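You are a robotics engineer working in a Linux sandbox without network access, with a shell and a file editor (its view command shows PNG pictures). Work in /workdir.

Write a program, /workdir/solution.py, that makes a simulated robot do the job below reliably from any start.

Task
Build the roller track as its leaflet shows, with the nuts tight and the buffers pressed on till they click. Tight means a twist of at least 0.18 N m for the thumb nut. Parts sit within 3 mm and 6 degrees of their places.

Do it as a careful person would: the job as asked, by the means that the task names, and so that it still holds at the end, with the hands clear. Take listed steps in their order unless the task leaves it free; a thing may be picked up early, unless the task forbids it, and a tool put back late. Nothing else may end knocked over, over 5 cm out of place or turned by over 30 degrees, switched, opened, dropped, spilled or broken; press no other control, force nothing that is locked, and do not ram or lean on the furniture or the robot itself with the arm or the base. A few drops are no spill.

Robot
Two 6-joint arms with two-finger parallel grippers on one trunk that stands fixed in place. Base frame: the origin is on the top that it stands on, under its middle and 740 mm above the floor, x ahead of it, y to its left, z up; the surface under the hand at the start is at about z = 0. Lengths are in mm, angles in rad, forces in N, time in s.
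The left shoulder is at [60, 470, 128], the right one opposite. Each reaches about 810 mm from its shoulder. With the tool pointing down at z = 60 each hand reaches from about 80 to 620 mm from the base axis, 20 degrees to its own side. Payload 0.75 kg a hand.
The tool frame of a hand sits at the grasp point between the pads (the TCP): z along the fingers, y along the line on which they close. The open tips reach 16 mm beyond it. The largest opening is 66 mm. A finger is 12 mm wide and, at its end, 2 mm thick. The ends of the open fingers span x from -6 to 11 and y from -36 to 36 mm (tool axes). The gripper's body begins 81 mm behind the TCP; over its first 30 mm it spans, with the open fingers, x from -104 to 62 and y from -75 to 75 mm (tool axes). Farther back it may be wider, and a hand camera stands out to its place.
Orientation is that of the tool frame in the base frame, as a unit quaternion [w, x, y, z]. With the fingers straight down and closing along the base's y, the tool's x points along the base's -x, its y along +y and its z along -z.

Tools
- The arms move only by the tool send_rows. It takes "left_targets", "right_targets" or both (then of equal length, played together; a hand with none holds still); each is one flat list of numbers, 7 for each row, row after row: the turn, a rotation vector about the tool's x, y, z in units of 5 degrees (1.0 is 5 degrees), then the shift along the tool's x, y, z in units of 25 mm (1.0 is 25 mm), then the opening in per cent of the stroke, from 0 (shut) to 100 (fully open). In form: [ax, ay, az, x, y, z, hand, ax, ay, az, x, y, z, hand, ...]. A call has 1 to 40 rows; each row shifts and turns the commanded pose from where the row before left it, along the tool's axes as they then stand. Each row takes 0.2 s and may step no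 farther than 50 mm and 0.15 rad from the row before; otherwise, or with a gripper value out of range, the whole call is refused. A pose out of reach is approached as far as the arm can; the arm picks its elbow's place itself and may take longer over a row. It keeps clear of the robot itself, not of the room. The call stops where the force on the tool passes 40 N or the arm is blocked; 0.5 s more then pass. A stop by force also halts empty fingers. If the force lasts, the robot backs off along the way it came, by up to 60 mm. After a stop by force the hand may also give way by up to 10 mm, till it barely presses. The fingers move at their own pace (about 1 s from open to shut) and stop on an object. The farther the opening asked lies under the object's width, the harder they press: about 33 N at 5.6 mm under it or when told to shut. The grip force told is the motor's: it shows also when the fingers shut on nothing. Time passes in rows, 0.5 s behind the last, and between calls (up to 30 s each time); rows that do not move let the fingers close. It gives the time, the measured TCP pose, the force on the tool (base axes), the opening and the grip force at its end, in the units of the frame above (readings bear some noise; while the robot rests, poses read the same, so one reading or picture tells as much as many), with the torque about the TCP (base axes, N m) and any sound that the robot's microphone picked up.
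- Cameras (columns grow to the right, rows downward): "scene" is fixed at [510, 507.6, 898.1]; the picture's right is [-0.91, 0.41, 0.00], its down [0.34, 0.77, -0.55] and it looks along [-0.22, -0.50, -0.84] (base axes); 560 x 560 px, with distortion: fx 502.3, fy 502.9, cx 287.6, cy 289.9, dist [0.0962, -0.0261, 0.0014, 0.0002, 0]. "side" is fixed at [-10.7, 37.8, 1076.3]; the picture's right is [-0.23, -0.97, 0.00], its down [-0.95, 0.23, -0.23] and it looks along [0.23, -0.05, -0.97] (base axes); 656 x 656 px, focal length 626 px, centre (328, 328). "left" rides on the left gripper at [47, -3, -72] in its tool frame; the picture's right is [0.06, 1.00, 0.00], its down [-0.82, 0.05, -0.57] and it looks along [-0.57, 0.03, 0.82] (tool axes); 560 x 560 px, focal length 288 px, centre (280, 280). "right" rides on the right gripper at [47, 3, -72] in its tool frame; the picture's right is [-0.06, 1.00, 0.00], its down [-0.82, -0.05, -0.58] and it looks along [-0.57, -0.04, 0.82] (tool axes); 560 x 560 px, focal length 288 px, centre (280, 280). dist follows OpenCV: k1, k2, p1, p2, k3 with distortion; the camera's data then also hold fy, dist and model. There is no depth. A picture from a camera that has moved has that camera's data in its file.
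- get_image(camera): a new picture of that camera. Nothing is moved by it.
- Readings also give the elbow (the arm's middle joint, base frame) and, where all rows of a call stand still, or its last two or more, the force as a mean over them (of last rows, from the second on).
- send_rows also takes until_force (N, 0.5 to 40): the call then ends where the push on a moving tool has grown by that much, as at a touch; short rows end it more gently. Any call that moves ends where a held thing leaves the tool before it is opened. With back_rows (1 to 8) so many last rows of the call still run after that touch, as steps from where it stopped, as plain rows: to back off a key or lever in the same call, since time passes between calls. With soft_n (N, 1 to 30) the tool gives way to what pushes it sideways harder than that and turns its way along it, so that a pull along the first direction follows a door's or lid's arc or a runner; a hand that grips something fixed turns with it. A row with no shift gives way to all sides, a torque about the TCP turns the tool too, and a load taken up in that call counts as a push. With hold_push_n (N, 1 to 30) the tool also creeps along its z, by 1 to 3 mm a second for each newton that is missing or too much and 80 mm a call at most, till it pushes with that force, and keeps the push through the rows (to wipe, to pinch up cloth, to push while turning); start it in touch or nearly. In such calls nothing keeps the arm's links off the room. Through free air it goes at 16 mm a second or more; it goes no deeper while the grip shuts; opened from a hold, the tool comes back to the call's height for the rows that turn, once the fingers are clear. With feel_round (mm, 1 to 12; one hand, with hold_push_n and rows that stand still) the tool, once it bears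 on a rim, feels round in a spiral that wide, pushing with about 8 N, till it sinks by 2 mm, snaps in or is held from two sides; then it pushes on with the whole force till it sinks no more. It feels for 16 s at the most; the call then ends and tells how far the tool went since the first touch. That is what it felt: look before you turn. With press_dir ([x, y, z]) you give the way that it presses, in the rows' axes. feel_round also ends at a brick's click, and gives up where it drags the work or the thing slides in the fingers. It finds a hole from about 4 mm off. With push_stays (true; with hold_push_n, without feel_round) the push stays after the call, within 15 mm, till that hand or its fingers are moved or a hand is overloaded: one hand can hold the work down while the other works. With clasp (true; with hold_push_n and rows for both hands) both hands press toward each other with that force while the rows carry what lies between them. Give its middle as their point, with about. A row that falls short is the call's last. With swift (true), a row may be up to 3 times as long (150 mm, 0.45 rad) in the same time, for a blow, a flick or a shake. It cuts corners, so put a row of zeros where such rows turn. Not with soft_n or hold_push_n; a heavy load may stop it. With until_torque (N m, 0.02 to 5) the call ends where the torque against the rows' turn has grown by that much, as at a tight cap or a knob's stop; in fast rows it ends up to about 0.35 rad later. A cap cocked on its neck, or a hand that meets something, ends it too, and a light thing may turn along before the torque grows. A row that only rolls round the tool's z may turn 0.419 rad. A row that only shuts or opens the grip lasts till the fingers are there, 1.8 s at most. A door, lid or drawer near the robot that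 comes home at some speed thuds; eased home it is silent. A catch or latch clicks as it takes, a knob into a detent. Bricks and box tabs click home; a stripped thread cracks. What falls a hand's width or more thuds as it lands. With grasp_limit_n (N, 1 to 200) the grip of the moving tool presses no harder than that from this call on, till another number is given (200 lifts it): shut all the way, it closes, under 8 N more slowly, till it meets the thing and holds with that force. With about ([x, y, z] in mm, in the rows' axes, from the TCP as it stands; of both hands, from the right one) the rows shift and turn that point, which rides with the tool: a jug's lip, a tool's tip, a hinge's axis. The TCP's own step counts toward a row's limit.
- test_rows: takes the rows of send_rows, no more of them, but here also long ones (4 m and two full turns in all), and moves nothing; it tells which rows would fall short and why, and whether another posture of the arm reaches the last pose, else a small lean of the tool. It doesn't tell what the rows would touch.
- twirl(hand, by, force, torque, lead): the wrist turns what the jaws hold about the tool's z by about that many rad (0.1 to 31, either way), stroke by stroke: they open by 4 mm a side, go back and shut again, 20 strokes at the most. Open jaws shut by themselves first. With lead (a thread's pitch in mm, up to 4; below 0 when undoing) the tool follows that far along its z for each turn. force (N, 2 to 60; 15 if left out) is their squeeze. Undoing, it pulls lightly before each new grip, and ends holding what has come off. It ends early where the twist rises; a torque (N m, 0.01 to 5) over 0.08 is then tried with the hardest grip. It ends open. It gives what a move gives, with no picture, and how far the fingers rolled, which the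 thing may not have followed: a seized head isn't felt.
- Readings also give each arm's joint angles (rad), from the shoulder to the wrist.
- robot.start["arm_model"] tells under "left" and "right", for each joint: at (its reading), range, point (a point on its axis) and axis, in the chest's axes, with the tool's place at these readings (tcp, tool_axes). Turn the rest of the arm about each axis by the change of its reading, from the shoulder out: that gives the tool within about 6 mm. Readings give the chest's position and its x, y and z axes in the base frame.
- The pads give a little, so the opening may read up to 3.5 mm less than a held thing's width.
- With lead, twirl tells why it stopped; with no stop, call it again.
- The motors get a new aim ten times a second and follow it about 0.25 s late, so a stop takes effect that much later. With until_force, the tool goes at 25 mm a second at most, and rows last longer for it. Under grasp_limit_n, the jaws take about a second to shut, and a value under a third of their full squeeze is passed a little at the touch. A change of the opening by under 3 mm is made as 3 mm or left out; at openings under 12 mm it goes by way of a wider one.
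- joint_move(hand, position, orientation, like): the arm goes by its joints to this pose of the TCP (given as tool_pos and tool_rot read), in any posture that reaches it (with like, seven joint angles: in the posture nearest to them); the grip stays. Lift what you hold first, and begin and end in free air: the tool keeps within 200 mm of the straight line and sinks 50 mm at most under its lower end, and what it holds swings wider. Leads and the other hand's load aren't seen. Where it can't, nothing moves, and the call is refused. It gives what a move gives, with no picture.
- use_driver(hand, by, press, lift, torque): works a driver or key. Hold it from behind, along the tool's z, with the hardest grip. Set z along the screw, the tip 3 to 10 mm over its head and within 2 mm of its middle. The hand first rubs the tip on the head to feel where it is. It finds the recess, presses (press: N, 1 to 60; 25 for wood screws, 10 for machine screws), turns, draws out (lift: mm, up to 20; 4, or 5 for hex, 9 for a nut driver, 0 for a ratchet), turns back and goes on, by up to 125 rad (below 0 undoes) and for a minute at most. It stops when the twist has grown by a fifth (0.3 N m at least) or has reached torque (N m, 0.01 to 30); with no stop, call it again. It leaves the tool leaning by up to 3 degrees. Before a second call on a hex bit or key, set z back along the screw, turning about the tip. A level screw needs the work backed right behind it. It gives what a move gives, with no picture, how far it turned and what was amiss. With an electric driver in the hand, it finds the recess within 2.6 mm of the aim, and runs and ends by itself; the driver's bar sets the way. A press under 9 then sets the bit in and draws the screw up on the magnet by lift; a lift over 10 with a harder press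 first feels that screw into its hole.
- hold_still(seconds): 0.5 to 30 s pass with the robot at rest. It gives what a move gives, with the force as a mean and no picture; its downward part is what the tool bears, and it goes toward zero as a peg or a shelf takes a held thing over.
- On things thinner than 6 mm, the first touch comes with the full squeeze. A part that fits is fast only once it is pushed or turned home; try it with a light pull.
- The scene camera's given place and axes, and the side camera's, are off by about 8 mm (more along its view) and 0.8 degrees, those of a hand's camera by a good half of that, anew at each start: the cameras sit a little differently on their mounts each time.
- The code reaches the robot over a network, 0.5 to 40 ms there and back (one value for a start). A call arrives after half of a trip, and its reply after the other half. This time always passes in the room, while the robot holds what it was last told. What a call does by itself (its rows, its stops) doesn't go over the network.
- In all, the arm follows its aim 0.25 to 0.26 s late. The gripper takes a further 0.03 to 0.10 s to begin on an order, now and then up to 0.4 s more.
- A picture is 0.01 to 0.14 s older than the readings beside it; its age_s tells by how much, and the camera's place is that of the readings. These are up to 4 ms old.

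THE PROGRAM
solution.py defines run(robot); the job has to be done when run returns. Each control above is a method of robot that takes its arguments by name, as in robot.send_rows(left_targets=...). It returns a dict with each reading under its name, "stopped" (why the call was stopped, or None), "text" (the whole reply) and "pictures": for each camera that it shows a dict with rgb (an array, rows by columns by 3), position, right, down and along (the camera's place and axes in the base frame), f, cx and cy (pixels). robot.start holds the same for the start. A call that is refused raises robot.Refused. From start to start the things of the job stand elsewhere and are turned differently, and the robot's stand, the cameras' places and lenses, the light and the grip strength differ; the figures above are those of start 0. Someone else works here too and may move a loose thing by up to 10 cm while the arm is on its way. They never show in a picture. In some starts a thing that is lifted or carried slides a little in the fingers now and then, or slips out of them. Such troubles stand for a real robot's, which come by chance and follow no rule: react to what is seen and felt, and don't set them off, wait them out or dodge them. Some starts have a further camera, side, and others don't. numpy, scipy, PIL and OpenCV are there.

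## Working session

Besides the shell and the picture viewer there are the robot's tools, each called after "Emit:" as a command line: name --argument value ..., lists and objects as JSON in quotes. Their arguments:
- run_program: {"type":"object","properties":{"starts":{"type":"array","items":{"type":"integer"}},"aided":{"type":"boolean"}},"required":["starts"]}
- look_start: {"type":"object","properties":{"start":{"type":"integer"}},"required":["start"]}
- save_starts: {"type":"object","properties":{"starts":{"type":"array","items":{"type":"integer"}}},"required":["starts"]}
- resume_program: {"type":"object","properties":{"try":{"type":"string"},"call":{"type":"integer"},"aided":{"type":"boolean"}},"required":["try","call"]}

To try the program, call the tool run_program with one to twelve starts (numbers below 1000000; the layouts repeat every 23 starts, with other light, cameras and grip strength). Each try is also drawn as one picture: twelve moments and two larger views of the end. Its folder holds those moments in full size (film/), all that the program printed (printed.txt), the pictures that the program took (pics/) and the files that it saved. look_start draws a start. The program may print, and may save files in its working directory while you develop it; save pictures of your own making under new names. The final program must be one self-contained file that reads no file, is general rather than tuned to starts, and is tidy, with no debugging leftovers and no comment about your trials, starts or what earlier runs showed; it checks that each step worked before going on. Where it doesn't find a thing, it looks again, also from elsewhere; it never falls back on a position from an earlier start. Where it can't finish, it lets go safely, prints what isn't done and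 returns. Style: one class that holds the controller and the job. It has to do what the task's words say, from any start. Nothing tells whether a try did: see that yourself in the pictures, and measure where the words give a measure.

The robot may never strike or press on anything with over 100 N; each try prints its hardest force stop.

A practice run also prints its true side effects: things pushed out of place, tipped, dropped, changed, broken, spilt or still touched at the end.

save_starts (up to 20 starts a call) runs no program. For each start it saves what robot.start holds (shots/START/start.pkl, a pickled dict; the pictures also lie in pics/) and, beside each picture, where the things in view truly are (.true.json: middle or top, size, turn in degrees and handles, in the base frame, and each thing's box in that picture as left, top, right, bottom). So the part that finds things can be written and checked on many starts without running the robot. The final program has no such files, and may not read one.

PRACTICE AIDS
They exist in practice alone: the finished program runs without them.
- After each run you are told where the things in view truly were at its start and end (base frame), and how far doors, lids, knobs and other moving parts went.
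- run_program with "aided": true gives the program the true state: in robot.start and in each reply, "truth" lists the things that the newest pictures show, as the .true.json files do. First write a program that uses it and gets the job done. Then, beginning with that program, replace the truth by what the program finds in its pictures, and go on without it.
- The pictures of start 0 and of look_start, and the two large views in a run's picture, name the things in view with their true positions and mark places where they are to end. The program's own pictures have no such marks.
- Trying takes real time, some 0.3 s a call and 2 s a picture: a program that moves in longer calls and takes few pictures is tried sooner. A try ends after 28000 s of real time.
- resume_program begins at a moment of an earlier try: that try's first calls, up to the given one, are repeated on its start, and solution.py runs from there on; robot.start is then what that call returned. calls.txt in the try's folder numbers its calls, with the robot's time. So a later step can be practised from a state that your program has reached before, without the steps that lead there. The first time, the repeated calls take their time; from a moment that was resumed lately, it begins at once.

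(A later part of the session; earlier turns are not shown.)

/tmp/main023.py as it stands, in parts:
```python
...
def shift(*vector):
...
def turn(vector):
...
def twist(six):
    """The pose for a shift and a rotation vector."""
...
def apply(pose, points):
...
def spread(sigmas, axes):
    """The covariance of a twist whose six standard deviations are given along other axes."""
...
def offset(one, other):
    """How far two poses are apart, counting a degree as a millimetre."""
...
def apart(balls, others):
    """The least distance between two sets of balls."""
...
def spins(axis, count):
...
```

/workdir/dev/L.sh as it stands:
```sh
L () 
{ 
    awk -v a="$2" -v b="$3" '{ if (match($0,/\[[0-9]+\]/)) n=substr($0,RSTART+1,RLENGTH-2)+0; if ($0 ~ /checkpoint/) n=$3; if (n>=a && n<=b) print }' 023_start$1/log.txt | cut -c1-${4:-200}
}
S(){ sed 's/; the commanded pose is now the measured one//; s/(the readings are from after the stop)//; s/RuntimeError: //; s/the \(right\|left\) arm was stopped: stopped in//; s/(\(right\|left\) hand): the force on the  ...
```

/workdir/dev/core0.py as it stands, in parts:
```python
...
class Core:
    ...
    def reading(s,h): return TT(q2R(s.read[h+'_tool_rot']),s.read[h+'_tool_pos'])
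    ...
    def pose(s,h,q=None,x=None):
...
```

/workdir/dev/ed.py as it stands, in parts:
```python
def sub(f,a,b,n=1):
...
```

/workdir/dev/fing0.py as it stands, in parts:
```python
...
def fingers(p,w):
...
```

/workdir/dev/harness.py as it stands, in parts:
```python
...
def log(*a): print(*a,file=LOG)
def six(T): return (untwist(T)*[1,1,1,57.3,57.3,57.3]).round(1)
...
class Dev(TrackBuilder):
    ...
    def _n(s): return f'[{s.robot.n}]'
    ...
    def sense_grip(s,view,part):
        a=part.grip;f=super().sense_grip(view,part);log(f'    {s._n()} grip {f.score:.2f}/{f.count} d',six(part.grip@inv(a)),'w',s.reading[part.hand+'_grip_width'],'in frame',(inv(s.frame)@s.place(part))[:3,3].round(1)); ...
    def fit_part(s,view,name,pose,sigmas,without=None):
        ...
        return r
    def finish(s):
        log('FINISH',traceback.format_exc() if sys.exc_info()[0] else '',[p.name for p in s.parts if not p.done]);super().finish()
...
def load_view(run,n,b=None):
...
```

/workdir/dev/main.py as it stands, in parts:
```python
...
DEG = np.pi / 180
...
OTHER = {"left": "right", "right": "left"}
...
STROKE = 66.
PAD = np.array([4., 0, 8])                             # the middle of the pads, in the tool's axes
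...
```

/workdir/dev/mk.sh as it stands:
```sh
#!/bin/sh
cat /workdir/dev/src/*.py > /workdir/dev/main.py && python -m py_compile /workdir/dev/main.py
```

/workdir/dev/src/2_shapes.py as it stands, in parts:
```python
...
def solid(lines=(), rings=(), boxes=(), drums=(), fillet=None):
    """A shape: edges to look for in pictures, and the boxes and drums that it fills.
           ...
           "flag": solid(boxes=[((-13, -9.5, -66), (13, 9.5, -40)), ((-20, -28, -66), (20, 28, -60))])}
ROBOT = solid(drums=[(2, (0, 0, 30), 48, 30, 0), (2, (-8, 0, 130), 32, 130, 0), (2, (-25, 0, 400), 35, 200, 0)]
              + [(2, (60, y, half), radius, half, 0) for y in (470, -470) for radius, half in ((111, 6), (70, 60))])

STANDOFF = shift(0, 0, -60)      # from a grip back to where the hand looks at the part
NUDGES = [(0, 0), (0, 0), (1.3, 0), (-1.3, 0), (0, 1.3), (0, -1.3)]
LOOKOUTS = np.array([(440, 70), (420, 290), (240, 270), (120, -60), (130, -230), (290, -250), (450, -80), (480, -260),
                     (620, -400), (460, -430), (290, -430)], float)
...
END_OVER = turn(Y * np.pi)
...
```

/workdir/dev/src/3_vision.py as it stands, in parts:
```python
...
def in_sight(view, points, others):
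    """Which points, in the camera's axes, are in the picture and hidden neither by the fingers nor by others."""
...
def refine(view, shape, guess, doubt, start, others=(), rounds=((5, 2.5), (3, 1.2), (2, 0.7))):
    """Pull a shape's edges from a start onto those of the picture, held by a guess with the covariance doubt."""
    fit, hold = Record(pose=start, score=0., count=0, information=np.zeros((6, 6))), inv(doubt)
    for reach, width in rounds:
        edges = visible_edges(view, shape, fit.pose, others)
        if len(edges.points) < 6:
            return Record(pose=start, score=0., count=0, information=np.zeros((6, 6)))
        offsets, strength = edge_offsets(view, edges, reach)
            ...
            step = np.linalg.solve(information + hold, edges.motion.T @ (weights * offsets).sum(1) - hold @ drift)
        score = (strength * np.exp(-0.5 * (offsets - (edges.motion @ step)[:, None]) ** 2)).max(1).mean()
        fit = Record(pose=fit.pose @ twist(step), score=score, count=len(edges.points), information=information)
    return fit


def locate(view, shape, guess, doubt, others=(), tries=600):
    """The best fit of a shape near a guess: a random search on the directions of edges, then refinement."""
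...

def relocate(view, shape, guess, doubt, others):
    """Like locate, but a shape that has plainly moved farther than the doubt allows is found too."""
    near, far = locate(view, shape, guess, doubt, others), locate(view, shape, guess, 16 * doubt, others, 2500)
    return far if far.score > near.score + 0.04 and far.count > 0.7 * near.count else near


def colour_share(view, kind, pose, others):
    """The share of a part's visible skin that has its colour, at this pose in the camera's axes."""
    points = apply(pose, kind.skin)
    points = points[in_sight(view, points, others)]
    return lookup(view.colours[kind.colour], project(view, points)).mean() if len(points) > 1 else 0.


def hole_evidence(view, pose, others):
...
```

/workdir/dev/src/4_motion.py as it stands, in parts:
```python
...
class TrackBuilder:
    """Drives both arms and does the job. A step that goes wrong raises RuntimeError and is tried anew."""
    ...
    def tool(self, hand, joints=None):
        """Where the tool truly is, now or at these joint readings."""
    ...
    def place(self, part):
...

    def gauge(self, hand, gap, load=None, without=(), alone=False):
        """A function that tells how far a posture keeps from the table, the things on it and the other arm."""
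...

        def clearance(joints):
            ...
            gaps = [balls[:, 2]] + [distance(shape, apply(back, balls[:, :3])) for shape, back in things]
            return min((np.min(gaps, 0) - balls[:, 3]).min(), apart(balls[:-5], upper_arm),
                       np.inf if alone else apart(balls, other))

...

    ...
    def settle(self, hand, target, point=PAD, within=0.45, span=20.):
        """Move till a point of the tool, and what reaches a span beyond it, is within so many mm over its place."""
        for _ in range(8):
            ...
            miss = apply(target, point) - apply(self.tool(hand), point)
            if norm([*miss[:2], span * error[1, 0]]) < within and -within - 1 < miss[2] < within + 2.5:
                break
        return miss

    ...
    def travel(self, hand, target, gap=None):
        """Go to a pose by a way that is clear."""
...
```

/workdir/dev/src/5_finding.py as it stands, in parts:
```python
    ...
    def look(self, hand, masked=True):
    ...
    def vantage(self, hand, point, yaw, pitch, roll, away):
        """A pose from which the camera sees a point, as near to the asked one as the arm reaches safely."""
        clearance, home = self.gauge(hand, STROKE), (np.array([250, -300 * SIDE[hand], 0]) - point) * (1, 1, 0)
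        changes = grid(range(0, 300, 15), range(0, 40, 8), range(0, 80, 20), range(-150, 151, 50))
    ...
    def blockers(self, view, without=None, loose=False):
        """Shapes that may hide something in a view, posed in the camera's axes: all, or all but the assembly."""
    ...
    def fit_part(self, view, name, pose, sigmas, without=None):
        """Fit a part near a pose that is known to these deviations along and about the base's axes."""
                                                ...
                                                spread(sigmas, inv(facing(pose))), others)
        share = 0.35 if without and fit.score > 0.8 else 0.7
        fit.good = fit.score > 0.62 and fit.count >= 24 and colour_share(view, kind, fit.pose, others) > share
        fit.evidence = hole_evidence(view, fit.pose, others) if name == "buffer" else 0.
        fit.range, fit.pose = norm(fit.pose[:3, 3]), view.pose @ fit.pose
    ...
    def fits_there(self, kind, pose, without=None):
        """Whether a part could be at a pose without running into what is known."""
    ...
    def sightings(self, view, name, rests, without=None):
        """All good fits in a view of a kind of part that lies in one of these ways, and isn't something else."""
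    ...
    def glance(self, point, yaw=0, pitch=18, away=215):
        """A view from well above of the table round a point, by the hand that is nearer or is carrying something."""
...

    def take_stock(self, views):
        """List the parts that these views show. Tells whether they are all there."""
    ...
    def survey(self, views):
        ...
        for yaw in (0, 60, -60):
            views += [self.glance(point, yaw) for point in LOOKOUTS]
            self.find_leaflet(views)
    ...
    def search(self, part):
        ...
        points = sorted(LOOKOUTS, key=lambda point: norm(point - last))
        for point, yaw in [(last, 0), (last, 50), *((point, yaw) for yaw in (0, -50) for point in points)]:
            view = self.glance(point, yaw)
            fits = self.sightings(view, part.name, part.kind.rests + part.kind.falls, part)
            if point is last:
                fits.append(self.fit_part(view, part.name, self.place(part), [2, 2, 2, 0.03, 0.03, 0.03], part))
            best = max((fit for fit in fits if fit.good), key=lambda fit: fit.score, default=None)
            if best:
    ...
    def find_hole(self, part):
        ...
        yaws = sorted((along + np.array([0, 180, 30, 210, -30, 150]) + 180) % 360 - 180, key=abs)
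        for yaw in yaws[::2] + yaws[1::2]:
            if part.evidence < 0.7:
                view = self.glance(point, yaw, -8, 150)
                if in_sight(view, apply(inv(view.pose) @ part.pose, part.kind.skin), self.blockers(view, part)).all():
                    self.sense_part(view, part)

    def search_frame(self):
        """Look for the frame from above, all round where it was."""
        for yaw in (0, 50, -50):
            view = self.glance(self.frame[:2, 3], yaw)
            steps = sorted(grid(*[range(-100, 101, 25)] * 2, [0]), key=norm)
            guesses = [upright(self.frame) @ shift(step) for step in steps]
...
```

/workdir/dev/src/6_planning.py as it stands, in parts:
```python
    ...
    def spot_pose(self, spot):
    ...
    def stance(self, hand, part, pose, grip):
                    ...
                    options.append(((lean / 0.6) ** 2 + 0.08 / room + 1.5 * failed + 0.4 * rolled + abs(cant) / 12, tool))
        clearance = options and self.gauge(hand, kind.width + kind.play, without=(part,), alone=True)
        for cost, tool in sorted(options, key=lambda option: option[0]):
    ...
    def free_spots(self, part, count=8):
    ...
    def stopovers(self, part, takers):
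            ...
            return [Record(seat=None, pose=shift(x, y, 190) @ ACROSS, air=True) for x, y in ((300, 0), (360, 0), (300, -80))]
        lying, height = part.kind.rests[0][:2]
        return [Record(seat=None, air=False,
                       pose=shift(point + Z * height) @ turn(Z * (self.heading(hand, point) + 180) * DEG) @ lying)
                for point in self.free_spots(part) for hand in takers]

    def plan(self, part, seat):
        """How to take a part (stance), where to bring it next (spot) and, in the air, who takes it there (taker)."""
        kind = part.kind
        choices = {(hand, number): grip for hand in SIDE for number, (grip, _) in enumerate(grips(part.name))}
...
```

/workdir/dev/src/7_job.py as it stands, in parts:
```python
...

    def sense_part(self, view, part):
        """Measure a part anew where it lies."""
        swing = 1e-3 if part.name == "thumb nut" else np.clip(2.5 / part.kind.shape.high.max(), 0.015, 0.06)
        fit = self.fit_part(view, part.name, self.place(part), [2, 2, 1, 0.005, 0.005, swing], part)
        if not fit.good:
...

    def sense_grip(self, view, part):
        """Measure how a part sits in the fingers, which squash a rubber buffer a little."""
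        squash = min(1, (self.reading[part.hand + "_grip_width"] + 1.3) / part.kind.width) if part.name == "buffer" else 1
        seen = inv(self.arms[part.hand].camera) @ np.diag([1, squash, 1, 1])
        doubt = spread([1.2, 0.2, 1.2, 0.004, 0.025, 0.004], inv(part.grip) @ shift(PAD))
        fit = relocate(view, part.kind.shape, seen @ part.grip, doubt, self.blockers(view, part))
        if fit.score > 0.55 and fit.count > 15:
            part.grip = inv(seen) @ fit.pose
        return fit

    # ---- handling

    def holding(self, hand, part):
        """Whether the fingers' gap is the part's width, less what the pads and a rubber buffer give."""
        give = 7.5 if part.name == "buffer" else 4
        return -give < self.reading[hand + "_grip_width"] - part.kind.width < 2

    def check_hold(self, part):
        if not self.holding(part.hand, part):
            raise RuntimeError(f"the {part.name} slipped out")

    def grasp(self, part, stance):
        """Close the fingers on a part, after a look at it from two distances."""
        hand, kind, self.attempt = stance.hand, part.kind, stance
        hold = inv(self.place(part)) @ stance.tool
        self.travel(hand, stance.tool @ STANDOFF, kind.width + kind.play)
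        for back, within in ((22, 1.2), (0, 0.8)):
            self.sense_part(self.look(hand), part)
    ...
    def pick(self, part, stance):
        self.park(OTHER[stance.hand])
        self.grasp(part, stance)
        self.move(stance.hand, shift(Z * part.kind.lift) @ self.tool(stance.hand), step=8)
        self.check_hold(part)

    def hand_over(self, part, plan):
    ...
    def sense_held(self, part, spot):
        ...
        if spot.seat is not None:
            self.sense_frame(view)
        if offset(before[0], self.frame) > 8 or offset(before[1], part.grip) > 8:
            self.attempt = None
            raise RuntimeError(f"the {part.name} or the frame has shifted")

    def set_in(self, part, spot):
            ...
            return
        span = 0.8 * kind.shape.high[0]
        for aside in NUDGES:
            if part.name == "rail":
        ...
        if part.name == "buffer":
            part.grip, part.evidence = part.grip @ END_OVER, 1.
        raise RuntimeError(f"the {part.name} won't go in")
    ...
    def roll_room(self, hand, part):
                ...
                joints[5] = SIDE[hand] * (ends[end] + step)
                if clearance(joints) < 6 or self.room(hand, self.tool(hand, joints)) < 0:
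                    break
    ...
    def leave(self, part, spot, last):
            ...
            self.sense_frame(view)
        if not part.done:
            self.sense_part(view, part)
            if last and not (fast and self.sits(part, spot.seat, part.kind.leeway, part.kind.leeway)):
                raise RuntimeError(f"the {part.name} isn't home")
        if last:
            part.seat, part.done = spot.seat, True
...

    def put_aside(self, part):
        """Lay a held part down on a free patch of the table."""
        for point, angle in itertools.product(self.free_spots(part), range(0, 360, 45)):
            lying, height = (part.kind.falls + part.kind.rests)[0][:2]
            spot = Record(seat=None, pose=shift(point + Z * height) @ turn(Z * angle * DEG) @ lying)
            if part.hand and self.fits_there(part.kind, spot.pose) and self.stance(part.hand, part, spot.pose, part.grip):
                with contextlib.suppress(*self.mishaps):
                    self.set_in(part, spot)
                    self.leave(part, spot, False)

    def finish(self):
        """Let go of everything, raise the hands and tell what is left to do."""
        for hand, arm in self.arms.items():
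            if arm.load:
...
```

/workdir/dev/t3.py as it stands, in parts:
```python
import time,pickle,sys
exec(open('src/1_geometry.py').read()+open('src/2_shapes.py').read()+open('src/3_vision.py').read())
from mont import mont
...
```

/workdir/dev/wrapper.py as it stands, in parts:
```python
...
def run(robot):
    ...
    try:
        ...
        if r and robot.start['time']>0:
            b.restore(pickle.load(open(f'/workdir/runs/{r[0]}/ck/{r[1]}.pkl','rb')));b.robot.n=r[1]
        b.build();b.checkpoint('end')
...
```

```bash
cd /workdir/dev; cp wrapper.py ../solution.py; cp -r src src_c7; cat > e1.py <<'E'
from ed import *
# mast
span('2_shapes.py','ROBOT = solid(','STANDOFF =','''ROBOT = solid(boxes=[((-z / 3.1, -14, z - 20), (40 - z / 3.1, 14, z + 20)) for z in range(110, 620, 40)],
              drums=[(2, (0, y, half), radius, half, 0) for y, radius, half in (
                  (0, 48, 23), (0, 35, 48), (470, 111, 6), (470, 70, 60), (-470, 111, 6), (-470, 70, 60))])

''')
sub('7_job.py','clearance(joints) < 6 or','clearance(joints) < 4 or')
# berth
sub('4_motion.py','without=(), alone=False):','without=(), berth=0.):')
sub('4_motion.py','''            return min((np.min(gaps, 0) - balls[:, 3]).min(), apart(balls[:-5], upper_arm),
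                       np.inf if alone else apart(balls, other))''','''            return min((np.min(gaps, 0) - balls[:, 3]).min(), apart(balls[:-5], upper_arm), apart(balls, other) - berth)''')
sub('6_planning.py','alone=True','berth=-np.inf')
sub('5_finding.py','''        clearance, home = self.gauge(hand, STROKE), (np''','''        clearance = self.gauge(hand, STROKE, berth=35)
        home = (np''')
# ends
sub('3_vision.py','''    fit, hold = Record(pose=start, score=0., count=0, information=np.zeros((6, 6))), inv(doubt)
''','''    fit = nothing = Record(pose=start, score=0., ends=0., count=0, information=np.zeros((6, 6)))
    hold = inv(doubt)
''')
sub('3_vision.py','''            return Record(pose=start, score=0., count=0, information=np.zeros((6, 6)))''','            return nothing')
sub('3_vision.py','''        score = (strength * np.exp(-0.5 * (offsets - (edges.motion @ step)[:, None]) ** 2)).max(1).mean()
        fit = Record(pose=fit.pose @ twist(step), score=score, count=len(edges.points), information=information)
''','''        hits = (strength * np.exp(-0.5 * (offsets - (edges.motion @ step)[:, None]) ** 2)).max(1)
        crosswise = (edges.motion[:, 0] / norm(edges.motion[:, :3], axis=1)) ** 2
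        fit = Record(pose=fit.pose @ twist(step), score=hits.mean(), count=len(hits), information=information,
                     ends=(hits @ crosswise + 0.5) / (crosswise.sum() + 0.5))
''')
sub('3_vision.py','''held by a guess with the covariance doubt."""''','''held by a guess with the covariance doubt.

    The fit's score is the share of edges that are found; ends is that share among those that lie across its x.
    """''')
# glances
sub('5_finding.py','''    def take_stock(self''','''    def glances(self, wishes):
        """Glance after glance, leaving out those that the arm can't get to."""
        for wish in wishes:
            with contextlib.suppress(*self.mishaps):
                yield self.glance(*wish)

    def take_stock(self''')
sub('5_finding.py','views += [self.glance(point, yaw) for point in LOOKOUTS]','views += self.glances((point, yaw) for point in LOOKOUTS)')
sub('5_finding.py','''        for point, yaw in [(last, 0), (last, 50), *((point, yaw) for yaw in (0, -50) for point in points)]:
            view = self.glance(point, yaw)
            fits = self.sightings(view, part.name, part.kind.rests + part.kind.falls, part)
            if point is last:
                fits.append(self.fit_part(view, part.name, self.place(part), [2, 2, 2, 0.03, 0.03, 0.03], part))
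''','''        for view in self.glances([(last, 0), (last, 50), *((point, yaw) for yaw in (0, -50) for point in points)]):
            fits = self.sightings(view, part.name, part.kind.rests + part.kind.falls, part)
            fits.append(self.fit_part(view, part.name, self.place(part), [2, 2, 2, 0.03, 0.03, 0.03], part))
''')
sub('5_finding.py','''        for yaw in yaws[::2] + yaws[1::2]:
            if part.evidence < 0.7:
                view = self.glance(point, yaw, -8, 150)
                if in_sight(view, apply(inv(view.pose) @ part.pose, part.kind.skin), self.blockers(view, part)).all():
                    self.sense_part(view, part)
''','''        for view in self.glances((point, yaw, -8, 150) for yaw in yaws[::2] + yaws[1::2] if part.evidence < 0.7):
            if in_sight(view, apply(inv(view.pose) @ part.pose, part.kind.skin), self.blockers(view, part)).all():
                self.sense_part(view, part)
''')
sub('5_finding.py','''        for yaw in (0, 50, -50):
            view = self.glance(self.frame[:2, 3], yaw)
''','''        for view in self.glances((self.frame[:2, 3], yaw) for yaw in (0, 50, -50)):
''')
# squash, witness
span('7_job.py','    def sense_grip(','    # ---- handling','''    def sense_grip(self, view, part):
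        """Measure how a part sits in the fingers. They squash a rubber buffer till its pin fills it."""
        gap = self.reading[part.hand + "_grip_width"]
        squash = np.interp(gap, (17, 19, 19.6), (0.88, 0.91, 1.015)) if part.name == "buffer" else 1
        seen = inv(view.pose) @ self.tool(part.hand) @ np.diag([1, squash, 1, 1])
        doubt = spread([1.2, 0.2, 1.2, 0.004, 0.025, 0.004], inv(part.grip) @ shift(PAD))
        fit = relocate(view, part.kind.shape, seen @ part.grip, doubt, self.blockers(view, part))
        if fit.score > 0.55 and fit.count > 15:
            part.grip = inv(seen) @ fit.pose
        return fit

    def post_witness(self, hand, pose):
        """Bring the free hand to where it sees the face of a flat part, of which the holding hand sees the edge."""
        heading = self.heading(hand, pose[:3, 3])
        slant = (np.arctan2(*pose[1::-1, 1]) / DEG - heading + 90) % 180 - 90
        with contextlib.suppress(*self.mishaps):
            yaw = heading + slant - np.clip(slant, -25, 25)
            self.travel(hand, self.vantage(hand, pose[:3, 3], yaw, -20, 0, 150), STROKE)

    def witness(self, hand):
        """A view by the free hand, placed by the frame as the other hand has measured it."""
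        view, frame = self.look(hand), self.frame
        self.sense_frame(view)
        view.pose, self.frame = frame @ inv(self.frame) @ view.pose, frame
        return view

''')
sub('7_job.py','''            self.sense_frame(view)
        if offset(before[0]''','''            self.sense_frame(view)
            if part.holder:
                self.sense_grip(self.witness(OTHER[part.hand]), part)
        if offset(before[0]''')
sub('7_job.py','''        span = 0.8 * kind.shape.high[0]
''','''        if part.holder:
            self.post_witness(OTHER[hand], shift(Z * 15) @ self.spot_pose(spot))
        span = 0.8 * kind.shape.high[0]
''')
sub('7_job.py','''        if not part.done:
            self.sense_part(view, part)
''','''        if not part.done:
            self.sense_part(view, part)
            if part.holder and last:
                self.sense_part(self.witness(OTHER[hand]), part, 0.02)
''')
sub('7_job.py','def sense_part(self, view, part):','def sense_part(self, view, part, tilt=0.005):')
sub('7_job.py','[2, 2, 1, 0.005, 0.005, swing]','[2, 2, 1, tilt, tilt, swing]')
sub('7_job.py','''            self.grasp(part, stance)
            return self.leave(''','''            self.grasp(part, stance)
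            if part.holder:
                self.post_witness(OTHER[stance.hand], self.frame @ seat)
            return self.leave(''')
sub('7_job.py','part.grip, part.evidence = part.grip @ END_OVER, 1.','part.grip, part.pose, part.evidence = part.grip @ END_OVER, part.pose @ END_OVER, 1.')
E
python e1.py; sh mk.sh; cat ed.py; cd ../runs; grep -h settle 023_start*/log.txt | python3 -c "
import sys,re,numpy as np
F=[];N=[]
for l in sys.stdin:
    m=re.search(r'settle (\d+)x.*F \[(.*)\]',l);F.append(float(m[2].split(',')[2]));N.append(int(m[1]))
F=np.array(F);N=np.array(N);print(np.percentile(F,[0,1,50,90,99,100]));print(np.bincount(N));print(np.sort(F)[-25:],N[np.argsort(F)][-25:])"; grep -n "checkpoint.*\(plate\|flag\)" 023_start{49,57,62,63}/log.txt | cut -c1-120
```

```text
def sub(f,a,b,n=1):
    f='/workdir/dev/'+('src/' if f[0].isdigit() else '')+f;s=open(f).read();assert s.count(a)>=1,(f,a);open(f,'w').write(s.replace(a,b) if n==0 else s.replace(a,b,n))
def span(f,a,b,new):
    f='/workdir/dev/'+('src/' if f[0].isdigit() else '')+f;s=open(f).read();i=s.index(a);j=s.index(b,i) if b else len(s);open(f,'w').write(s[:i]+new+s[j:])
[-4.3  -3.    0.4   2.   10.52 29.9 ]
[  0 392 285 111  50  27  14  18  55]
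[ 2.7  2.8  2.8  2.9  2.9  2.9  2.9  3.   3.1  3.1  3.1  3.1  3.2  3.2
  6.6 14.6 15.8 16.2 16.8 19.5 22.3 22.4 24.2 26.1 29.9] [1 1 3 1 1 1 1 2 1 2 3 1 2 8 6 8 8 8 8 8 8 8 8 8 8]
023_start49/log.txt:204:== checkpoint 388 t=562.0 real=750 cpu=112 stop plate
023_start49/log.txt:224:== checkpoint 418 t=616.1 real=831 cpu=115 stop plate
023_start49/log.txt:247:== checkpoint 454 t=649.7 real=880 cpu=118 stop plate
023_start49/log.txt:278:== checkpoint 502 t=711.8 real=976 cpu=122 stop plate
023_start49/log.txt:601:== checkpoint 1031 t=1455.2 real=1972 cpu=171 flag
023_start57/log.txt:201:== checkpoint 406 t=612.2 real=841 cpu=127 stop plate
023_start57/log.txt:205:== checkpoint 409 t=619.1 real=847 cpu=128 stop plate
023_start57/log.txt:216:== checkpoint 431 t=654.2 real=888 cpu=132 stop plate
023_start62/log.txt:190:== checkpoint 373 t=539.1 real=766 cpu=124 stop plate
023_start62/log.txt:211:== checkpoint 402 t=574.5 real=815 cpu=127 stop plate
023_start62/log.txt:224:== checkpoint 420 t=605.8 real=844 cpu=130 stop plate
023_start62/log.txt:245:== checkpoint 450 t=636.8 real=887 cpu=133 stop plate
023_start62/log.txt:267:== checkpoint 486 t=690.2 real=970 cpu=136 stop plate
023_start62/log.txt:590:== checkpoint 992 t=1410.4 real=1936 cpu=183 flag
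023_start63/log.txt:278:== checkpoint 547 t=811.2 real=1145 cpu=199 stop plate
023_start63/log.txt:287:== checkpoint 559 t=828.9 real=1161 cpu=201 stop plate
023_start63/log.txt:292:== checkpoint 561 t=837.4 real=1170 cpu=202 stop plate
```

```bash
cd /workdir/dev; export OMP_NUM_THREADS=1; cat > e2.py <<'E'
from ed import *
sub('4_motion.py','''            if norm([*miss[:2], span * error[1, 0]]) < within and -within - 1 < miss[2] < within + 2.5:
                break
''','''            there = norm([*miss[:2], span * error[1, 0]]) < within and -within - 1 < miss[2] < within + 2.5
            if there or self.reading[hand + "_contact_force"][2] > 12:
                break
''')
sub('4_motion.py','''"""Move till a point of the tool, and what reaches a span beyond it, is within so many mm over its place."""''','''"""Move till a point of the tool, and what reaches a span beyond it, is within so many mm over its place,
        or till the tool bears on something. Gives the rest of the way."""''')
E
python e2.py; sh mk.sh; cat > t51.py <<'E'
from harness import *
import re
LOGP=open('/dev/null','w')
for run in sys.argv[1:]:
    name=None;out={}
    for l in open(f'../runs/{run}/log.txt'):
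        m=re.match(r'  plan (.*) at \[',l)
        if m: name=m[1]
        m=re.match(r'\s+\[(\d+)\] (part|grip) ',l)
        if m and name and ('rail' in name or 'roller' in name or 'plate' in name):
            try: v,b=load_view(run,int(m[1]))
            except FileNotFoundError: continue
            c=[p for p in b.parts if p.name==name and not p.done]
            if not c: continue
            if m[2]=='grip':
                p=[p for p in c if p.hand][0];b.reading=b.reading;f=TrackBuilder.sense_grip(b,v,p)
            else:
                p=min(c,key=lambda p:norm((b.place(p)-b.tool(v.hand,v.joints))[:3,3]));f=TrackBuilder.fit_part(b,v,name,b.place(p),[2,2,1,.005,.005,.02],p)
            out.setdefault((name.split()[-1],m[2]),[]).append((f.ends,int(m[1]),f.score))
    for k,x in out.items():
        x.sort();print(run,k,len(x),'med %.2f'%np.median([a[0] for a in x]),' '.join(f'{a:.2f}[{n}]{s:.2f}' for a,n,s in x[:5]))
E
(python t51.py 023_start63 023_start46 023_start58 > /tmp/o1 &  python t51.py 023_start51 023_start62 023_start68 > /tmp/o2; wait); cat /tmp/o1 /tmp/o2
```

```text
023_start63 ('roller', 'part') 21 med 0.85 0.78[317]0.92 0.79[290]0.89 0.81[293]0.91 0.82[234]0.89 0.82[210]0.89
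023_start63 ('roller', 'grip') 27 med 0.87 0.75[342]0.90 0.79[221]0.78 0.80[329]0.91 0.81[272]0.90 0.82[251]0.92
023_start63 ('plate', 'part') 3 med 1.00 0.99[549]0.81 1.00[551]0.87 1.00[584]0.91
023_start63 ('plate', 'grip') 5 med 1.00 1.00[561]0.89 1.00[575]0.90 1.00[563]0.88 1.00[565]0.92 1.00[559]0.86
023_start63 ('rail', 'part') 4 med 0.26 0.19[594]0.74 0.25[590]0.72 0.27[597]0.74 0.97[587]0.97
023_start63 ('rail', 'grip') 24 med 0.22 0.17[639]0.62 0.19[632]0.64 0.19[635]0.62 0.19[614]0.64 0.20[651]0.63
023_start46 ('roller', 'part') 21 med 0.89 0.81[222]0.90 0.84[175]0.91 0.84[201]0.93 0.85[93]0.93 0.87[172]0.92
023_start46 ('roller', 'grip') 21 med 0.86 0.81[109]0.85 0.82[142]0.90 0.83[184]0.86 0.84[257]0.92 0.84[207]0.93
023_start46 ('plate', 'part') 3 med 1.00 1.00[332]0.85 1.00[330]0.87 1.00[354]0.93
023_start46 ('plate', 'grip') 3 med 1.00 1.00[341]0.96 1.00[339]0.95 1.00[345]0.95
023_start46 ('rail', 'part') 6 med 0.96 0.93[415]0.94 0.94[384]0.96 0.95[387]0.95 0.97[359]0.97 0.98[382]0.89
023_start46 ('rail', 'grip') 8 med 0.98 0.97[404]0.94 0.98[374]0.96 0.98[412]0.93 0.98[369]0.94 0.98[366]0.96
023_start58 ('roller', 'part') 18 med 0.84 0.66[249]0.85 0.71[193]0.86 0.74[171]0.83 0.78[223]0.88 0.81[141]0.88
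023_start58 ('roller', 'grip') 18 med 0.89 0.79[135]0.86 0.80[162]0.85 0.81[188]0.84 0.83[152]0.83 0.86[181]0.86
023_start58 ('plate', 'part') 5 med 0.99 0.95[390]0.83 0.97[392]0.83 0.99[419]0.92 1.00[380]0.92 1.00[382]0.94
023_start58 ('plate', 'grip') 4 med 0.94 0.93[409]0.84 0.94[401]0.88 0.94[404]0.88 0.98[388]0.85
023_start58 ('rail', 'part') 6 med 0.97 0.96[454]0.97 0.96[456]0.97 0.96[425]0.97 0.97[423]0.98 0.97[451]0.94
023_start58 ('rail', 'grip') 7 med 0.97 0.95[448]0.87 0.96[441]0.95 0.96[472]0.95 0.97[467]0.95 0.97[432]0.96
023_start51 ('roller', 'part') 18 med 0.83 0.77[119]0.81 0.78[181]0.87 0.79[149]0.91 0.80[93]0.88 0.80[207]0.90
023_start51 ('roller', 'grip') 22 med 0.83 0.72[214]0.86 0.74[139]0.74 0.76[198]0.75 0.77[171]0.77 0.80[107]0.87
023_start51 ('plate', 'part') 3 med 0.98 0.97[365]0.88 0.98[369]0.86 0.98[398]0.88
023_start51 ('plate', 'grip') 4 med 0.96 0.92[389]0.88 0.95[387]0.89 0.96[383]0.89 0.97[377]0.95
023_start51 ('rail', 'part') 6 med 0.95 0.94[435]0.95 0.94[405]0.96 0.95[438]0.94 0.96[469]0.95 0.96[401]0.97
023_start51 ('rail', 'grip') 8 med 0.96 0.93[466]0.93 0.94[421]0.94 0.95[423]0.94 0.95[415]0.93 0.97[413]0.96
023_start62 ('roller', 'part') 21 med 0.76 0.65[173]0.73 0.66[264]0.85 0.68[258]0.86 0.71[93]0.84 0.71[179]0.85
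023_start62 ('roller', 'grip') 23 med 0.81 0.54[159]0.82 0.68[168]0.78 0.75[215]0.91 0.76[221]0.91 0.77[274]0.92
023_start62 ('plate', 'part') 17 med 1.00 0.41[420]0.78 0.72[418]0.79 0.97[422]0.86 0.99[425]0.86 0.99[376]0.83
023_start62 ('plate', 'grip') 14 med 1.00 0.99[434]0.86 0.99[432]0.89 0.99[440]0.82 1.00[384]0.88 1.00[386]0.91
023_start62 ('rail', 'part') 6 med 0.97 0.94[575]0.97 0.95[516]0.97 0.97[546]0.97 0.97[543]0.98 0.98[514]0.98
023_start62 ('rail', 'grip') 9 med 0.97 0.95[554]0.96 0.97[556]0.96 0.97[531]0.95 0.97[528]0.95 0.97[564]0.97
023_start68 ('roller', 'part') 21 med 0.83 0.72[260]0.87 0.72[234]0.86 0.74[284]0.87 0.76[176]0.87 0.79[204]0.86
023_start68 ('roller', 'grip') 24 med 0.89 0.74[143]0.89 0.78[167]0.83 0.79[112]0.85 0.81[145]0.91 0.82[250]0.93
023_start68 ('plate', 'part') 3 med 1.00 1.00[385]0.74 1.00[406]0.89 1.00[387]0.84
023_start68 ('plate', 'grip') 3 med 1.00 1.00[395]0.94 1.00[398]0.94 1.00[393]0.97
023_start68 ('rail', 'part') 6 med 0.95 0.93[523]0.94 0.94[409]0.96 0.95[412]0.95 0.95[490]0.96 0.97[487]0.97
023_start68 ('rail', 'grip') 18 med 0.98 0.81[479]0.65 0.83[435]0.44 0.93[515]0.91 0.93[506]0.91 0.94[503]0.92
```

```bash
cd /workdir/dev; export OMP_NUM_THREADS=1; cat > e3.py <<'E'
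from ed import *
span('3_vision.py','def relocate(','def colour_share','''def relocate(view, shape, guess, doubt, others):
    """Like locate, but a shape is also found that has plainly moved farther than the doubt allows, or lengthwise."""
    near, far = locate(view, shape, guess, doubt, others), locate(view, shape, guess, 16 * doubt, others, 2500)
    best = far if far.score > near.score + 0.04 and far.count > 0.7 * near.count else near
    if shape.high[0] > 50 and best.ends < 0.45:
        slid = [locate(view, shape, best.pose @ shift(x, 0, 0), 4 * doubt + np.diag([100, 0, 0, 0, 0, 0]), others)
                for x in range(-100, 101, 20)]
        best = max([best] + [fit for fit in slid if fit.ends > 0.7 and fit.count > 0.7 * best.count],
                   key=lambda fit: fit.score)
    return best


''')
sub('5_finding.py','''        fit.good = fit.score > 0.62 and fit.count >= 24 and colour_share(view, kind, fit.pose, others) > share
''','''        fit.good = (fit.score > 0.62 and fit.count >= 24 and (fit.ends > 0.45 or kind.shape.high[0] < 50)
                    and colour_share(view, kind, fit.pose, others) > share)
''')
sub('5_finding.py','share = 0.35 if without and fit.score > 0.8 else 0.7','share = 0.3 if without and fit.score > 0.72 else 0.7')
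span('6_planning.py','        lying, height = part.kind.rests[0][:2]','    def plan(','''        lying, height = part.kind.rests[0][:2]
        poses = [shift(point + Z * height) @ turn(Z * (self.heading(hand, point) + 180) * DEG) @ lying
                 for point in self.free_spots(part) for hand in takers]
        if part.hand:
            poses += [part.pose] * (part.pose[2, 3] < 30) + [shift(Z * 6) @ pose for pose in poses]
        return [Record(seat=None, pose=pose, air=False) for pose in poses if self.fits_there(part.kind, pose)]

''')
E
python e3.py; sh mk.sh; python - <<'E'
from harness import *
for n,m in ((590,'p'),(594,'p'),(597,'p'),(614,'g'),(639,'g')):
    v,b=load_view('023_start63',n);c=[p for p in b.parts if p.name=='rail' and not p.done]
    if m=='g':
        p=[p for p in c if p.hand][0];a=p.grip;f=TrackBuilder.sense_grip(b,v,p);print(n,f.score,f.ends,f.count,six(inv(a)@p.grip))
    else:
        p=min(c,key=lambda p:norm((b.place(p)-b.tool(v.hand,v.joints))[:3,3]));f=TrackBuilder.fit_part(b,v,'rail',b.place(p),[2,2,1,.005,.005,.02],p);print(n,f.good,f.score,f.ends,f.count,six(inv(b.place(p))@f.pose))
E
cd ../runs; . ../dev/L.sh; L 56 255 420 170 | S | grep -v "frame 0" | head -90
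```

```text
590 True 0.8650837016947702 0.8396149191073121 120 [-74.4  10.6   1.2   1.9  -0.6  -0.6]
594 True 0.9555172858851069 0.9520576490425626 98 [-78.4   0.    0.2   0.   -0.1  -0. ]
597 True 0.9433070400916077 0.9124190343671716 90 [-78.4   0.1  -0.4   0.   -0.1  -0.1]
614 0.9051800469515672 0.8125295148326661 71 [85.4 -0.2  7.8  0.  -5.4 -0.1]
639 0.8855332928771614 0.78777540160633 52 [98.3  0.1  1.  -0.  -0.2 -0. ]
    [258] part 0.84/74 True d [-0.7  0.2  0.3  0.  -0.1  0.1]
    [258] SITS brake roller True [-0.8  0.3  0.3]
    [262] part 0.93/72 True d [ 0.8 -0.2  0.1  0.1 -0.  -0.3]
    [264] part 0.94/64 True d [-0.  -0.4  0.5  0.1 -0.  -0.8]
    [266] part 0.99/57 True d [-0.1  0.8 -0.1 -0.   0.   1.1]
    [268] part 0.98/64 True d [-1.7 -0.1 -0.1 -0.   0.  -0.1]
    [270] part 0.99/59 True d [ 0.8  0.8  0.  -0.   0.   0.2]
== checkpoint 270 t=403.5 buffer
  plan buffer at [ 158. -242.   12.] right cost 7.2 tilt 52 direct
    [272] part 0.99/58 True d [ 1.   0.3  0.2 -0.   0.  -0.2]
    [273] settle 1x miss [ 0.6 -0.8 -0.2] rot [ 0.3 -0.2  0.1] F [0.3, -0.2, 1.9]
    [274] part 0.99/57 True d [ 0.4  0.2 -0.2  0.  -0.  -0. ]
    [275] settle 1x miss [ 0.1 -0.2  0.4] rot [-0.1  0.2 -0.2] F [0.0, 0.5, 1.4]
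  [279] send_rows {} STOPPED stopped in row 9 (right hand): the held thing left the tool []
  !! mishap [279]  row 9 (right hand): the held thing left the tool ['mount
    [287] part 0.99/50 True d [ 0.1 -0.1 -0.   0.  -0.  -1.8]
    [287] part 0.00/0 False d [ 0.  0.  0.  0. -0. -0.]
    [287] part 0.20/58 False d [13.1 -1.8  6.3 -3.7  0.   1.4]
    [289] part 0.93/71 True d [-1.  -0.1  0.4  0.1 -0.1 -0.4]
    [291] part 0.93/72 True d [-0.2  0.2  0.3  0.1 -0.1 -0. ]
== checkpoint 291 t=459.8 buffer
  plan buffer at [  97. -174.   12.] right cost 5.4 tilt 60 direct
    [293] part 0.97/58 True d [ 1.6  0.9 -0.6  0.  -0.   0.1]
    [294] settle 1x miss [ 0.4  0.3 -0.2] rot [ 0.1 -0.2 -0.1] F [1.3, 0.3, 2.5]
    [295] part 0.95/59 True d [ 0.1 -0.1 -0.   0.1 -0.1 -0. ]
    [296] settle 1x miss [-0.3 -0.6 -0.3] rot [ 0.  -0.  -0.1] F [0.0, 0.4, 1.2]
    [301] grip 0.87/38 d [-1.7  0.  -0.2  0.   1.   0. ] w 17.9 in frame [129.8 -31.   95.7]
    [302] settle 1x miss [ 0.3 -0.5  0.8] rot [-0.  -0.3  0.2] F [-0.2, 0.6, 1.8]
    [303] grip 0.92/36 d [ 0.2  0.1 -0.5 -0.   0.1 -0.1] w 17.9 in frame [131.4 -32.   75.5]
    [305] settle 2x miss [ 0.3 -0.1 -0.5] rot [-0.2  0.1 -0. ] F [-0.3, 0.0, 1.4]
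    [307] grip 0.95/38 d [ 1.1  0.  -1.6  0.4 -3.8  0.7] w 18.1 in frame [129.4 -31.9  70.8]
    [309] grip 0.94/38 d [ 0.8 -0.  -1.1  0.6 -2.5  1.2] w 18.1 in frame [129.3 -31.6  70.8]
    [311] grip 0.94/39 d [ 0.1  0.1 -0.1  0.   0.6  0. ] w 18.9 in frame [133.5 -30.4  69.5]
    [315] settle 4x miss [-0.4  0.2 -0.4] rot [0.3 0.4 0.5] F [2.4, 1.7, -3.6]
    [316] grip 0.94/38 d [-0.2 -0.   0.2  0.   0.7  0.1] w 20.3 in frame [131.6 -31.9  76.2]
    [324] settle 8x miss [-0.5  0.1 -0.2] rot [ 0.6 -0.6  0.2] F [0.1, -2.5, 3.2]
    [326] grip 0.93/39 d [ 1.1  0.1 -2.2 -0.  -3.4 -0.1] w 20.3 in frame [132.7 -31.8  64.5]
    [328] grip 0.92/39 d [ 0.5 -0.1 -1.2  0.  -2.1  0.1] w 20.3 in frame [133.3 -31.   64.6]
    [330] grip 0.93/40 d [-0.1  0.   0.2  0.  -0.3  0. ] w 20.3 in frame [133.6 -30.5  66.4]
    [333] settle 3x miss [ 0.3 -0.4 -2.1] rot [0.1 0.1 0.3] F [1.1, 2.2, -2.1]
    [334] grip 0.89/40 d [-0.1  0.2 -0.1 -0.  -0.7 -0.1] w 20.3 in frame [132.5 -32.1  77.9]
    [335] settle 1x miss [-0.1  0.3 -0.8] rot [0.  0.5 0.4] F [-1.2, -0.9, 0.7]
    [337] grip 0.92/40 d [ 0.2  0.1 -0.6 -0.  -1.1 -0.1] w 20.3 in frame [133.9 -30.9  64.3]
    [339] grip 0.91/40 d [-0.1 -0.   0.4 -0.   0.4 -0.1] w 20.3 in frame [133.7 -30.4  66.4]
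    [341] grip 0.84/40 d [ 0.4  0.1 -1.3 -0.  -1.9 -0.2] w 20.3 in frame [131.3 -33.3  73.3]
    [345] settle 4x miss [ 0.1  0.4 -1.3] rot [0.2 0.1 0.4] F [-0.5, 0.2, 0.6]
    [346] grip 0.85/40 d [-0.   0.1  0.2  0.  -0.4 -0. ] w 20.3 in frame [130.6 -32.2  77.1]
    [354] settle 8x miss [-0.3 -0.6 -1.9] rot [ 0.5 -0.2 -0.1] F [-5.3, -2.1, 15.8]
    [356] grip 0.88/40 d [-0.  -0.1 -0.  -0.  -0.2 -0.1] w 20.3 in frame [129.8 -31.7  72.7]
    [358] grip 0.86/40 d [ 0.1 -0.   0.1 -0.  -0.4 -0.1] w 20.3 in frame [129.6 -30.4  73. ]
    [360] grip 0.89/40 d [-0.1  0.   0.1 -0.  -0.  -0.1] w 20.3 in frame [131.5 -30.9  72.5]
    [361] settle 1x miss [0.8 0.3 2.9] rot [ 0.3  0.3 -0.1] F [0.1, 2.4, -2.6]
    [362] grip 0.86/40 d [-0.  -0.   0.1 -0.  -0.1 -0.1] w 20.3 in frame [131.8 -31.6  73. ]
    [370] settle 8x miss [ 0.9  0.5 -1.2] rot [ 0.3  0.8 -0.2] F [0.3, 1.0, -1.8]
    [372] grip 0.89/40 d [-0.   0.   0.2  0.  -0.4  0. ] w 20.3 in frame [130.5 -26.7  75. ]
    [374] grip 0.89/40 d [-0.1 -0.   0.2  0.  -0.3  0. ] w 20.3 in frame [131.2 -27.9  75.7]
    [376] grip 0.89/41 d [-0.1  0.   0.2  0.  -0.2  0. ] w 20.3 in frame [130.7 -36.   74.5]
    [377] settle 1x miss [ 0.  -0.8 -0.4] rot [0.1 0.  0.2] F [1.4, 1.1, -0.9]
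    [378] grip 0.91/41 d [-0.   0.   0.2  0.  -0.3  0. ] w 20.3 in frame [130.7 -33.4  76.2]
    [386] settle 8x miss [-0.9 -0.9 -5.1] rot [ 0.2  0.  -0.1] F [-0.5, -4.4, 29.9]
  [387] send_rows {} STOPPED stopped in row 3  at 42 N ; the commanded pose is n
  !! mishap [387]  row 3  at 42 N (the readings are from after the 
== checkpoint 387 t=579.3 buffer
  !! mishap [387] no way to bring the buffer to its place ['advance:1657', 'plan:1347']
== checkpoint 387 t=579.3 buffer
  !! mishap [387] no way to bring the buffer to its place ['advance:1657', 'plan:1347']
== checkpoint 387 t=579.3 buffer
  !! mishap [387] no way to bring the buffer to its place ['advance:1657', 'plan:1347']
== checkpoint 387 t=579.3 buffer
  !! mishap [387] no way to bring the buffer to its place ['advance:1657', 'plan:1347']
== checkpoint 387 t=579.3 buffer
  !! mishap [387] no way to bring the buffer to its place ['advance:1657', 'plan:1347']
== checkpoint 387 t=579.3 buffer
  !! mishap [387] no way to bring the buffer to its place ['advance:1657', 'plan:1347']
== checkpoint 387 t=579.3 buffer
  !! mishap [387] no way to bring the buffer to its place ['advance:1657', 'plan:1347']
== checkpoint 387 t=579.3 buffer
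  !! mishap [387] no way to bring the buffer to its place ['advance:1657', 'plan:1347']
== checkpoint 387 t=579.3 buffer
  !! mishap [387] no way to bring the buffer to its place ['advance:1657', 'plan:1347']
== checkpoint 387 t=579.3 buffer
  !! mishap [387] no way to bring the buffer to its place ['advance:1657', 'plan:1347']
== checkpoint 387 t=579.3 buffer
  !! mishap [387] no way to bring the buffer to its place ['advance:1657', 'plan:1347']
== checkpoint 387 t=579.3 buffer
  !! mishap [387] no way to bring the buffer to its place ['advance:1657', 'plan:1347']
FINISH  ['rail', 'rail', 'stop plate', 'flag', 'buffer', 'buffer', 'thumb nut', 'thumb nut', 'thumb nut', 'thumb nut']
== checkpoint 388 t=613.9 end
```

```bash
cd /workdir/dev; export OMP_NUM_THREADS=1; cat > e4.py <<'E'
from ed import *
span('7_job.py','    def put_aside(','    def finish(','''    def put_aside(self, part):
        """Lay a held part down on a free patch of the table, or let it go as low over one as the hand gets."""
        for above, (lying, height, *_), point, spin in itertools.product(
                (0, 8, 25), part.kind.falls + part.kind.rests, self.free_spots(part), spins(Z, 8)):
            spot = Record(seat=None, pose=shift(point + Z * (height + above)) @ spin @ lying)
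            if not part.hand:
                return
            if self.fits_there(part.kind, spot.pose) and self.stance(part.hand, part, spot.pose, part.grip):
                with contextlib.suppress(*self.mishaps):
                    self.set_in(part, spot)
                    self.leave(part, spot, False)

''')
sub('harness.py','''    def finish(s):''','''    def mount(s,name,seat):
        if name==getattr(s,'stop',None): raise LookupError('stop')
        super().mount(name,seat)
    def post_witness(s,hand,pose):
        super().post_witness(hand,pose);c=inv(pose)@s.tool(hand)@s.arms[hand].camera;log(f'    {s._n()} witness at',c[:3,3].round())
    def finish(s):''')
sub('wrapper.py','b.robot.n=r[1]','b.robot.n=r[1];b.stop=(r+[None])[2]')
sub('harness.py',"log(f'    {s._n()} grip {f.score:.2f}/{f.count} d'","log(f'    {s._n()} grip{\"\" if view.hand==part.hand else \"W\"} {f.score:.2f}/{f.count} d'")
sub('L.sh','023_start$1','${R:-023}_start$1')
E
python e4.py; sh mk.sh; cp wrapper.py ../solution.py; echo '["023_start49",388,"rail"]' > resume.json; python -c "import harness"
```

```text
(no output)
```

Emit:
resume_program --try "023_start49" --call 388 --aided true

```text
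start 49: the program ran to its end; ended at 613 s after 36 calls; force stops 0; side effects: none; picture: runs/025_start49/film.png
truly, at the start (base frame, mm): track frame middle [292.0, -59.0, 38.0], turned -91.0 degrees; steel roller middle [245.0, 291.0, 22.0], turned -17.0 degrees; steel roller middle [329.0, 266.0, 22.0], turned -17.0 degrees; brake roller middle [203.0, 304.0, 22.0], turned -17.0 degrees; steel roller middle [413.0, 240.0, 22.0], turned -17.0 degrees; steel roller middle [287.0, 279.0, 22.0], turned -17.0 degrees; brake roller middle [371.0, 253.0, 22.0], turned -17.0 degrees; guide rail middle [414.0, -77.0, 9.0], turned -88.0 degrees; guide rail middle [480.0, -64.0, 9.0], turned -95.0 degrees; stop plate middle [469.0, -330.0, 45.0], turned -69.0 degrees; route flag middle [508.0, -430.0, 66.0], turned -69.0 degrees; rubber buffer middle [250.0, -463.0, 11.0], turned -42.0 degrees; thumb nut middle [372.0, -289.0, 9.0], turned -89.0 degrees; thumb nut middle [266.0, -382.0, 9.0], turned -165.0 degrees; rubber buffer middle [122.0, -136.0, 11.0], turned 20.0 degrees; thumb nut middle [164.0, -63.0, 9.0], turned 132.0 degrees
truly, at the end (base frame, mm): track frame middle [292.0, -59.0, 38.0], turned -91.0 degrees; steel roller middle [295.0, 84.0, 43.0], turned 89.0 degrees; steel roller middle [294.0, -54.0, 44.0], turned -91.0 degrees; brake roller middle [294.0, -8.0, 43.0], turned -91.0 degrees; steel roller middle [293.0, -100.0, 44.0], turned 89.0 degrees; steel roller middle [294.0, 38.0, 44.0], turned -91.0 degrees; brake roller middle [292.0, -146.0, 43.0], turned 89.0 degrees; guide rail middle [414.0, -77.0, 9.0], turned -88.0 degrees; guide rail middle [480.0, -64.0, 9.0], turned -95.0 degrees; stop plate middle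 [291.0, -214.0, 55.0], turned 179.0 degrees; route flag middle [507.0, -430.0, 66.0], turned -69.0 degrees; rubber buffer middle [259.0, -191.0, 52.0], turned -180.0 degrees; thumb nut middle [372.0, -289.0, 9.0], turned -89.0 degrees; thumb nut middle [266.0, -382.0, 9.0], turned -165.0 degrees; rubber buffer middle [323.0, -191.0, 52.0], turned -162.0 degrees; thumb nut middle [164.0, -63.0, 9.0], turned 132.0 degrees
giving up: stop
not done: 2 x rail
not done: 4 x thumb nut
not done: 1 x flag
```

```bash
cd /workdir/runs; . ../dev/L.sh; R=025; L 49 0 9999 170 | S
```

```text
== checkpoint 388 t=562.0 stop plate
  plan stop plate at [ 479. -332.   45.] right cost 0.5 tilt 0 direct
    [391] part 0.91/41 True d [-0.1 -0.2 -0.1  0.   0.  -0.1]
    [392] settle 1x miss [-0.2 -0.3  0.7] rot [-0.1  0.1  0.2] F [0.5, -0.1, 1.7]
    [393] part 0.87/36 True d [-0.2 -0.1  0.2 -0.  -0.  -0. ]
    [394] settle 1x miss [-0.5 -0.2 -0.4] rot [-0.1  0.1  0.3] F [1.0, 0.2, 1.4]
    [399] witness at [-77. 231. 138.]
    [400] grip 0.97/30 d [-0.1  0.   0.5  0.   0.5  0.1] w 5.5 in frame [153.3   1.1 115.5]
    [400] frame 0.88/140 d [ 0.4  0.5 -0.4  0.2 -0.1  0. ]
    [401] frame 0.78/430 d [-0.4  0.4  1.   0.1  0.2  0.2]
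    [401] gripW 0.75/72 d [-2.5 -0.  -0.9  0.1 -0.9 -0.1] w 5.5 in frame [153.2   4.1 116.6]
    [406] settle 5x miss [-0.3 -0.2  2.4] rot [-0.2 -0.1  0. ] F [-0.9, -1.9, -1.7]
    [407] grip 0.95/28 d [-0.  -0.   0.8 -0.   0.3  0.1] w 5.5 in frame [154.4   0.3  93.8]
    [407] frame 0.86/95 d [-0.1 -0.   0.1 -0.  -0.   0. ]
    [408] frame 0.79/411 d [0.4 0.5 0.8 0.  0.2 0.2]
    [408] gripW 0.70/63 d [-0.2 -0.  -1.   0.1 -0.4 -0. ] w 5.5 in frame [154.6   0.7  94.6]
    [409] settle 1x miss [ 0.1 -0.   0.5] rot [-0.2  0.2  0.1] F [0.5, 1.1, -0.3]
    [411] grip 0.93/28 d [-0.1  0.1  0.5  0.   0.5  0.1] w 5.5 in frame [154.4  -0.4  84.1]
    [411] frame 0.83/80 d [ 0.1 -0.5 -0.1 -0.  -0.   0.1]
    [412] frame 0.78/410 d [0.4 1.1 0.8 0.1 0.2 0.1]
    [412] gripW 0.68/63 d [ 0.3 -0.  -0.4  0.1 -0.8  0. ] w 5.5 in frame [154.4   0.1  84.5]
    [417] lower True F [-1.7, -0.3, 3.7] h -0.1
    [417] home True F [-1.7, -0.3, 3.7] h -0.1
    [420] frame 0.83/237 d [ 0.1  0.3 -0.1  0.   0.  -0.1]
    [420] part 0.90/40 True d [-1.1  0.3 -3.  -0.1 -0.3 -0.1]
    [421] frame 0.77/412 d [0.3 0.8 0.9 0.  0.1 0.2]
    [421] part 0.71/45 True d [ 1.1 -1.2  1.   0.5  0.1  0.6]
    [421] SITS stop plate True [-0.  -0.6 -2. ]
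FINISH  ['rail', 'rail', 'flag', 'thumb nut', 'thumb nut', 'thumb nut', 'thumb nut']
== checkpoint 424 t=612.9 end
```

```bash
cd /workdir/dev; export OMP_NUM_THREADS=1; K=2.6 C=130,110,430,340 python show.py 025_start49 412 421
```

```text
(no output)
```

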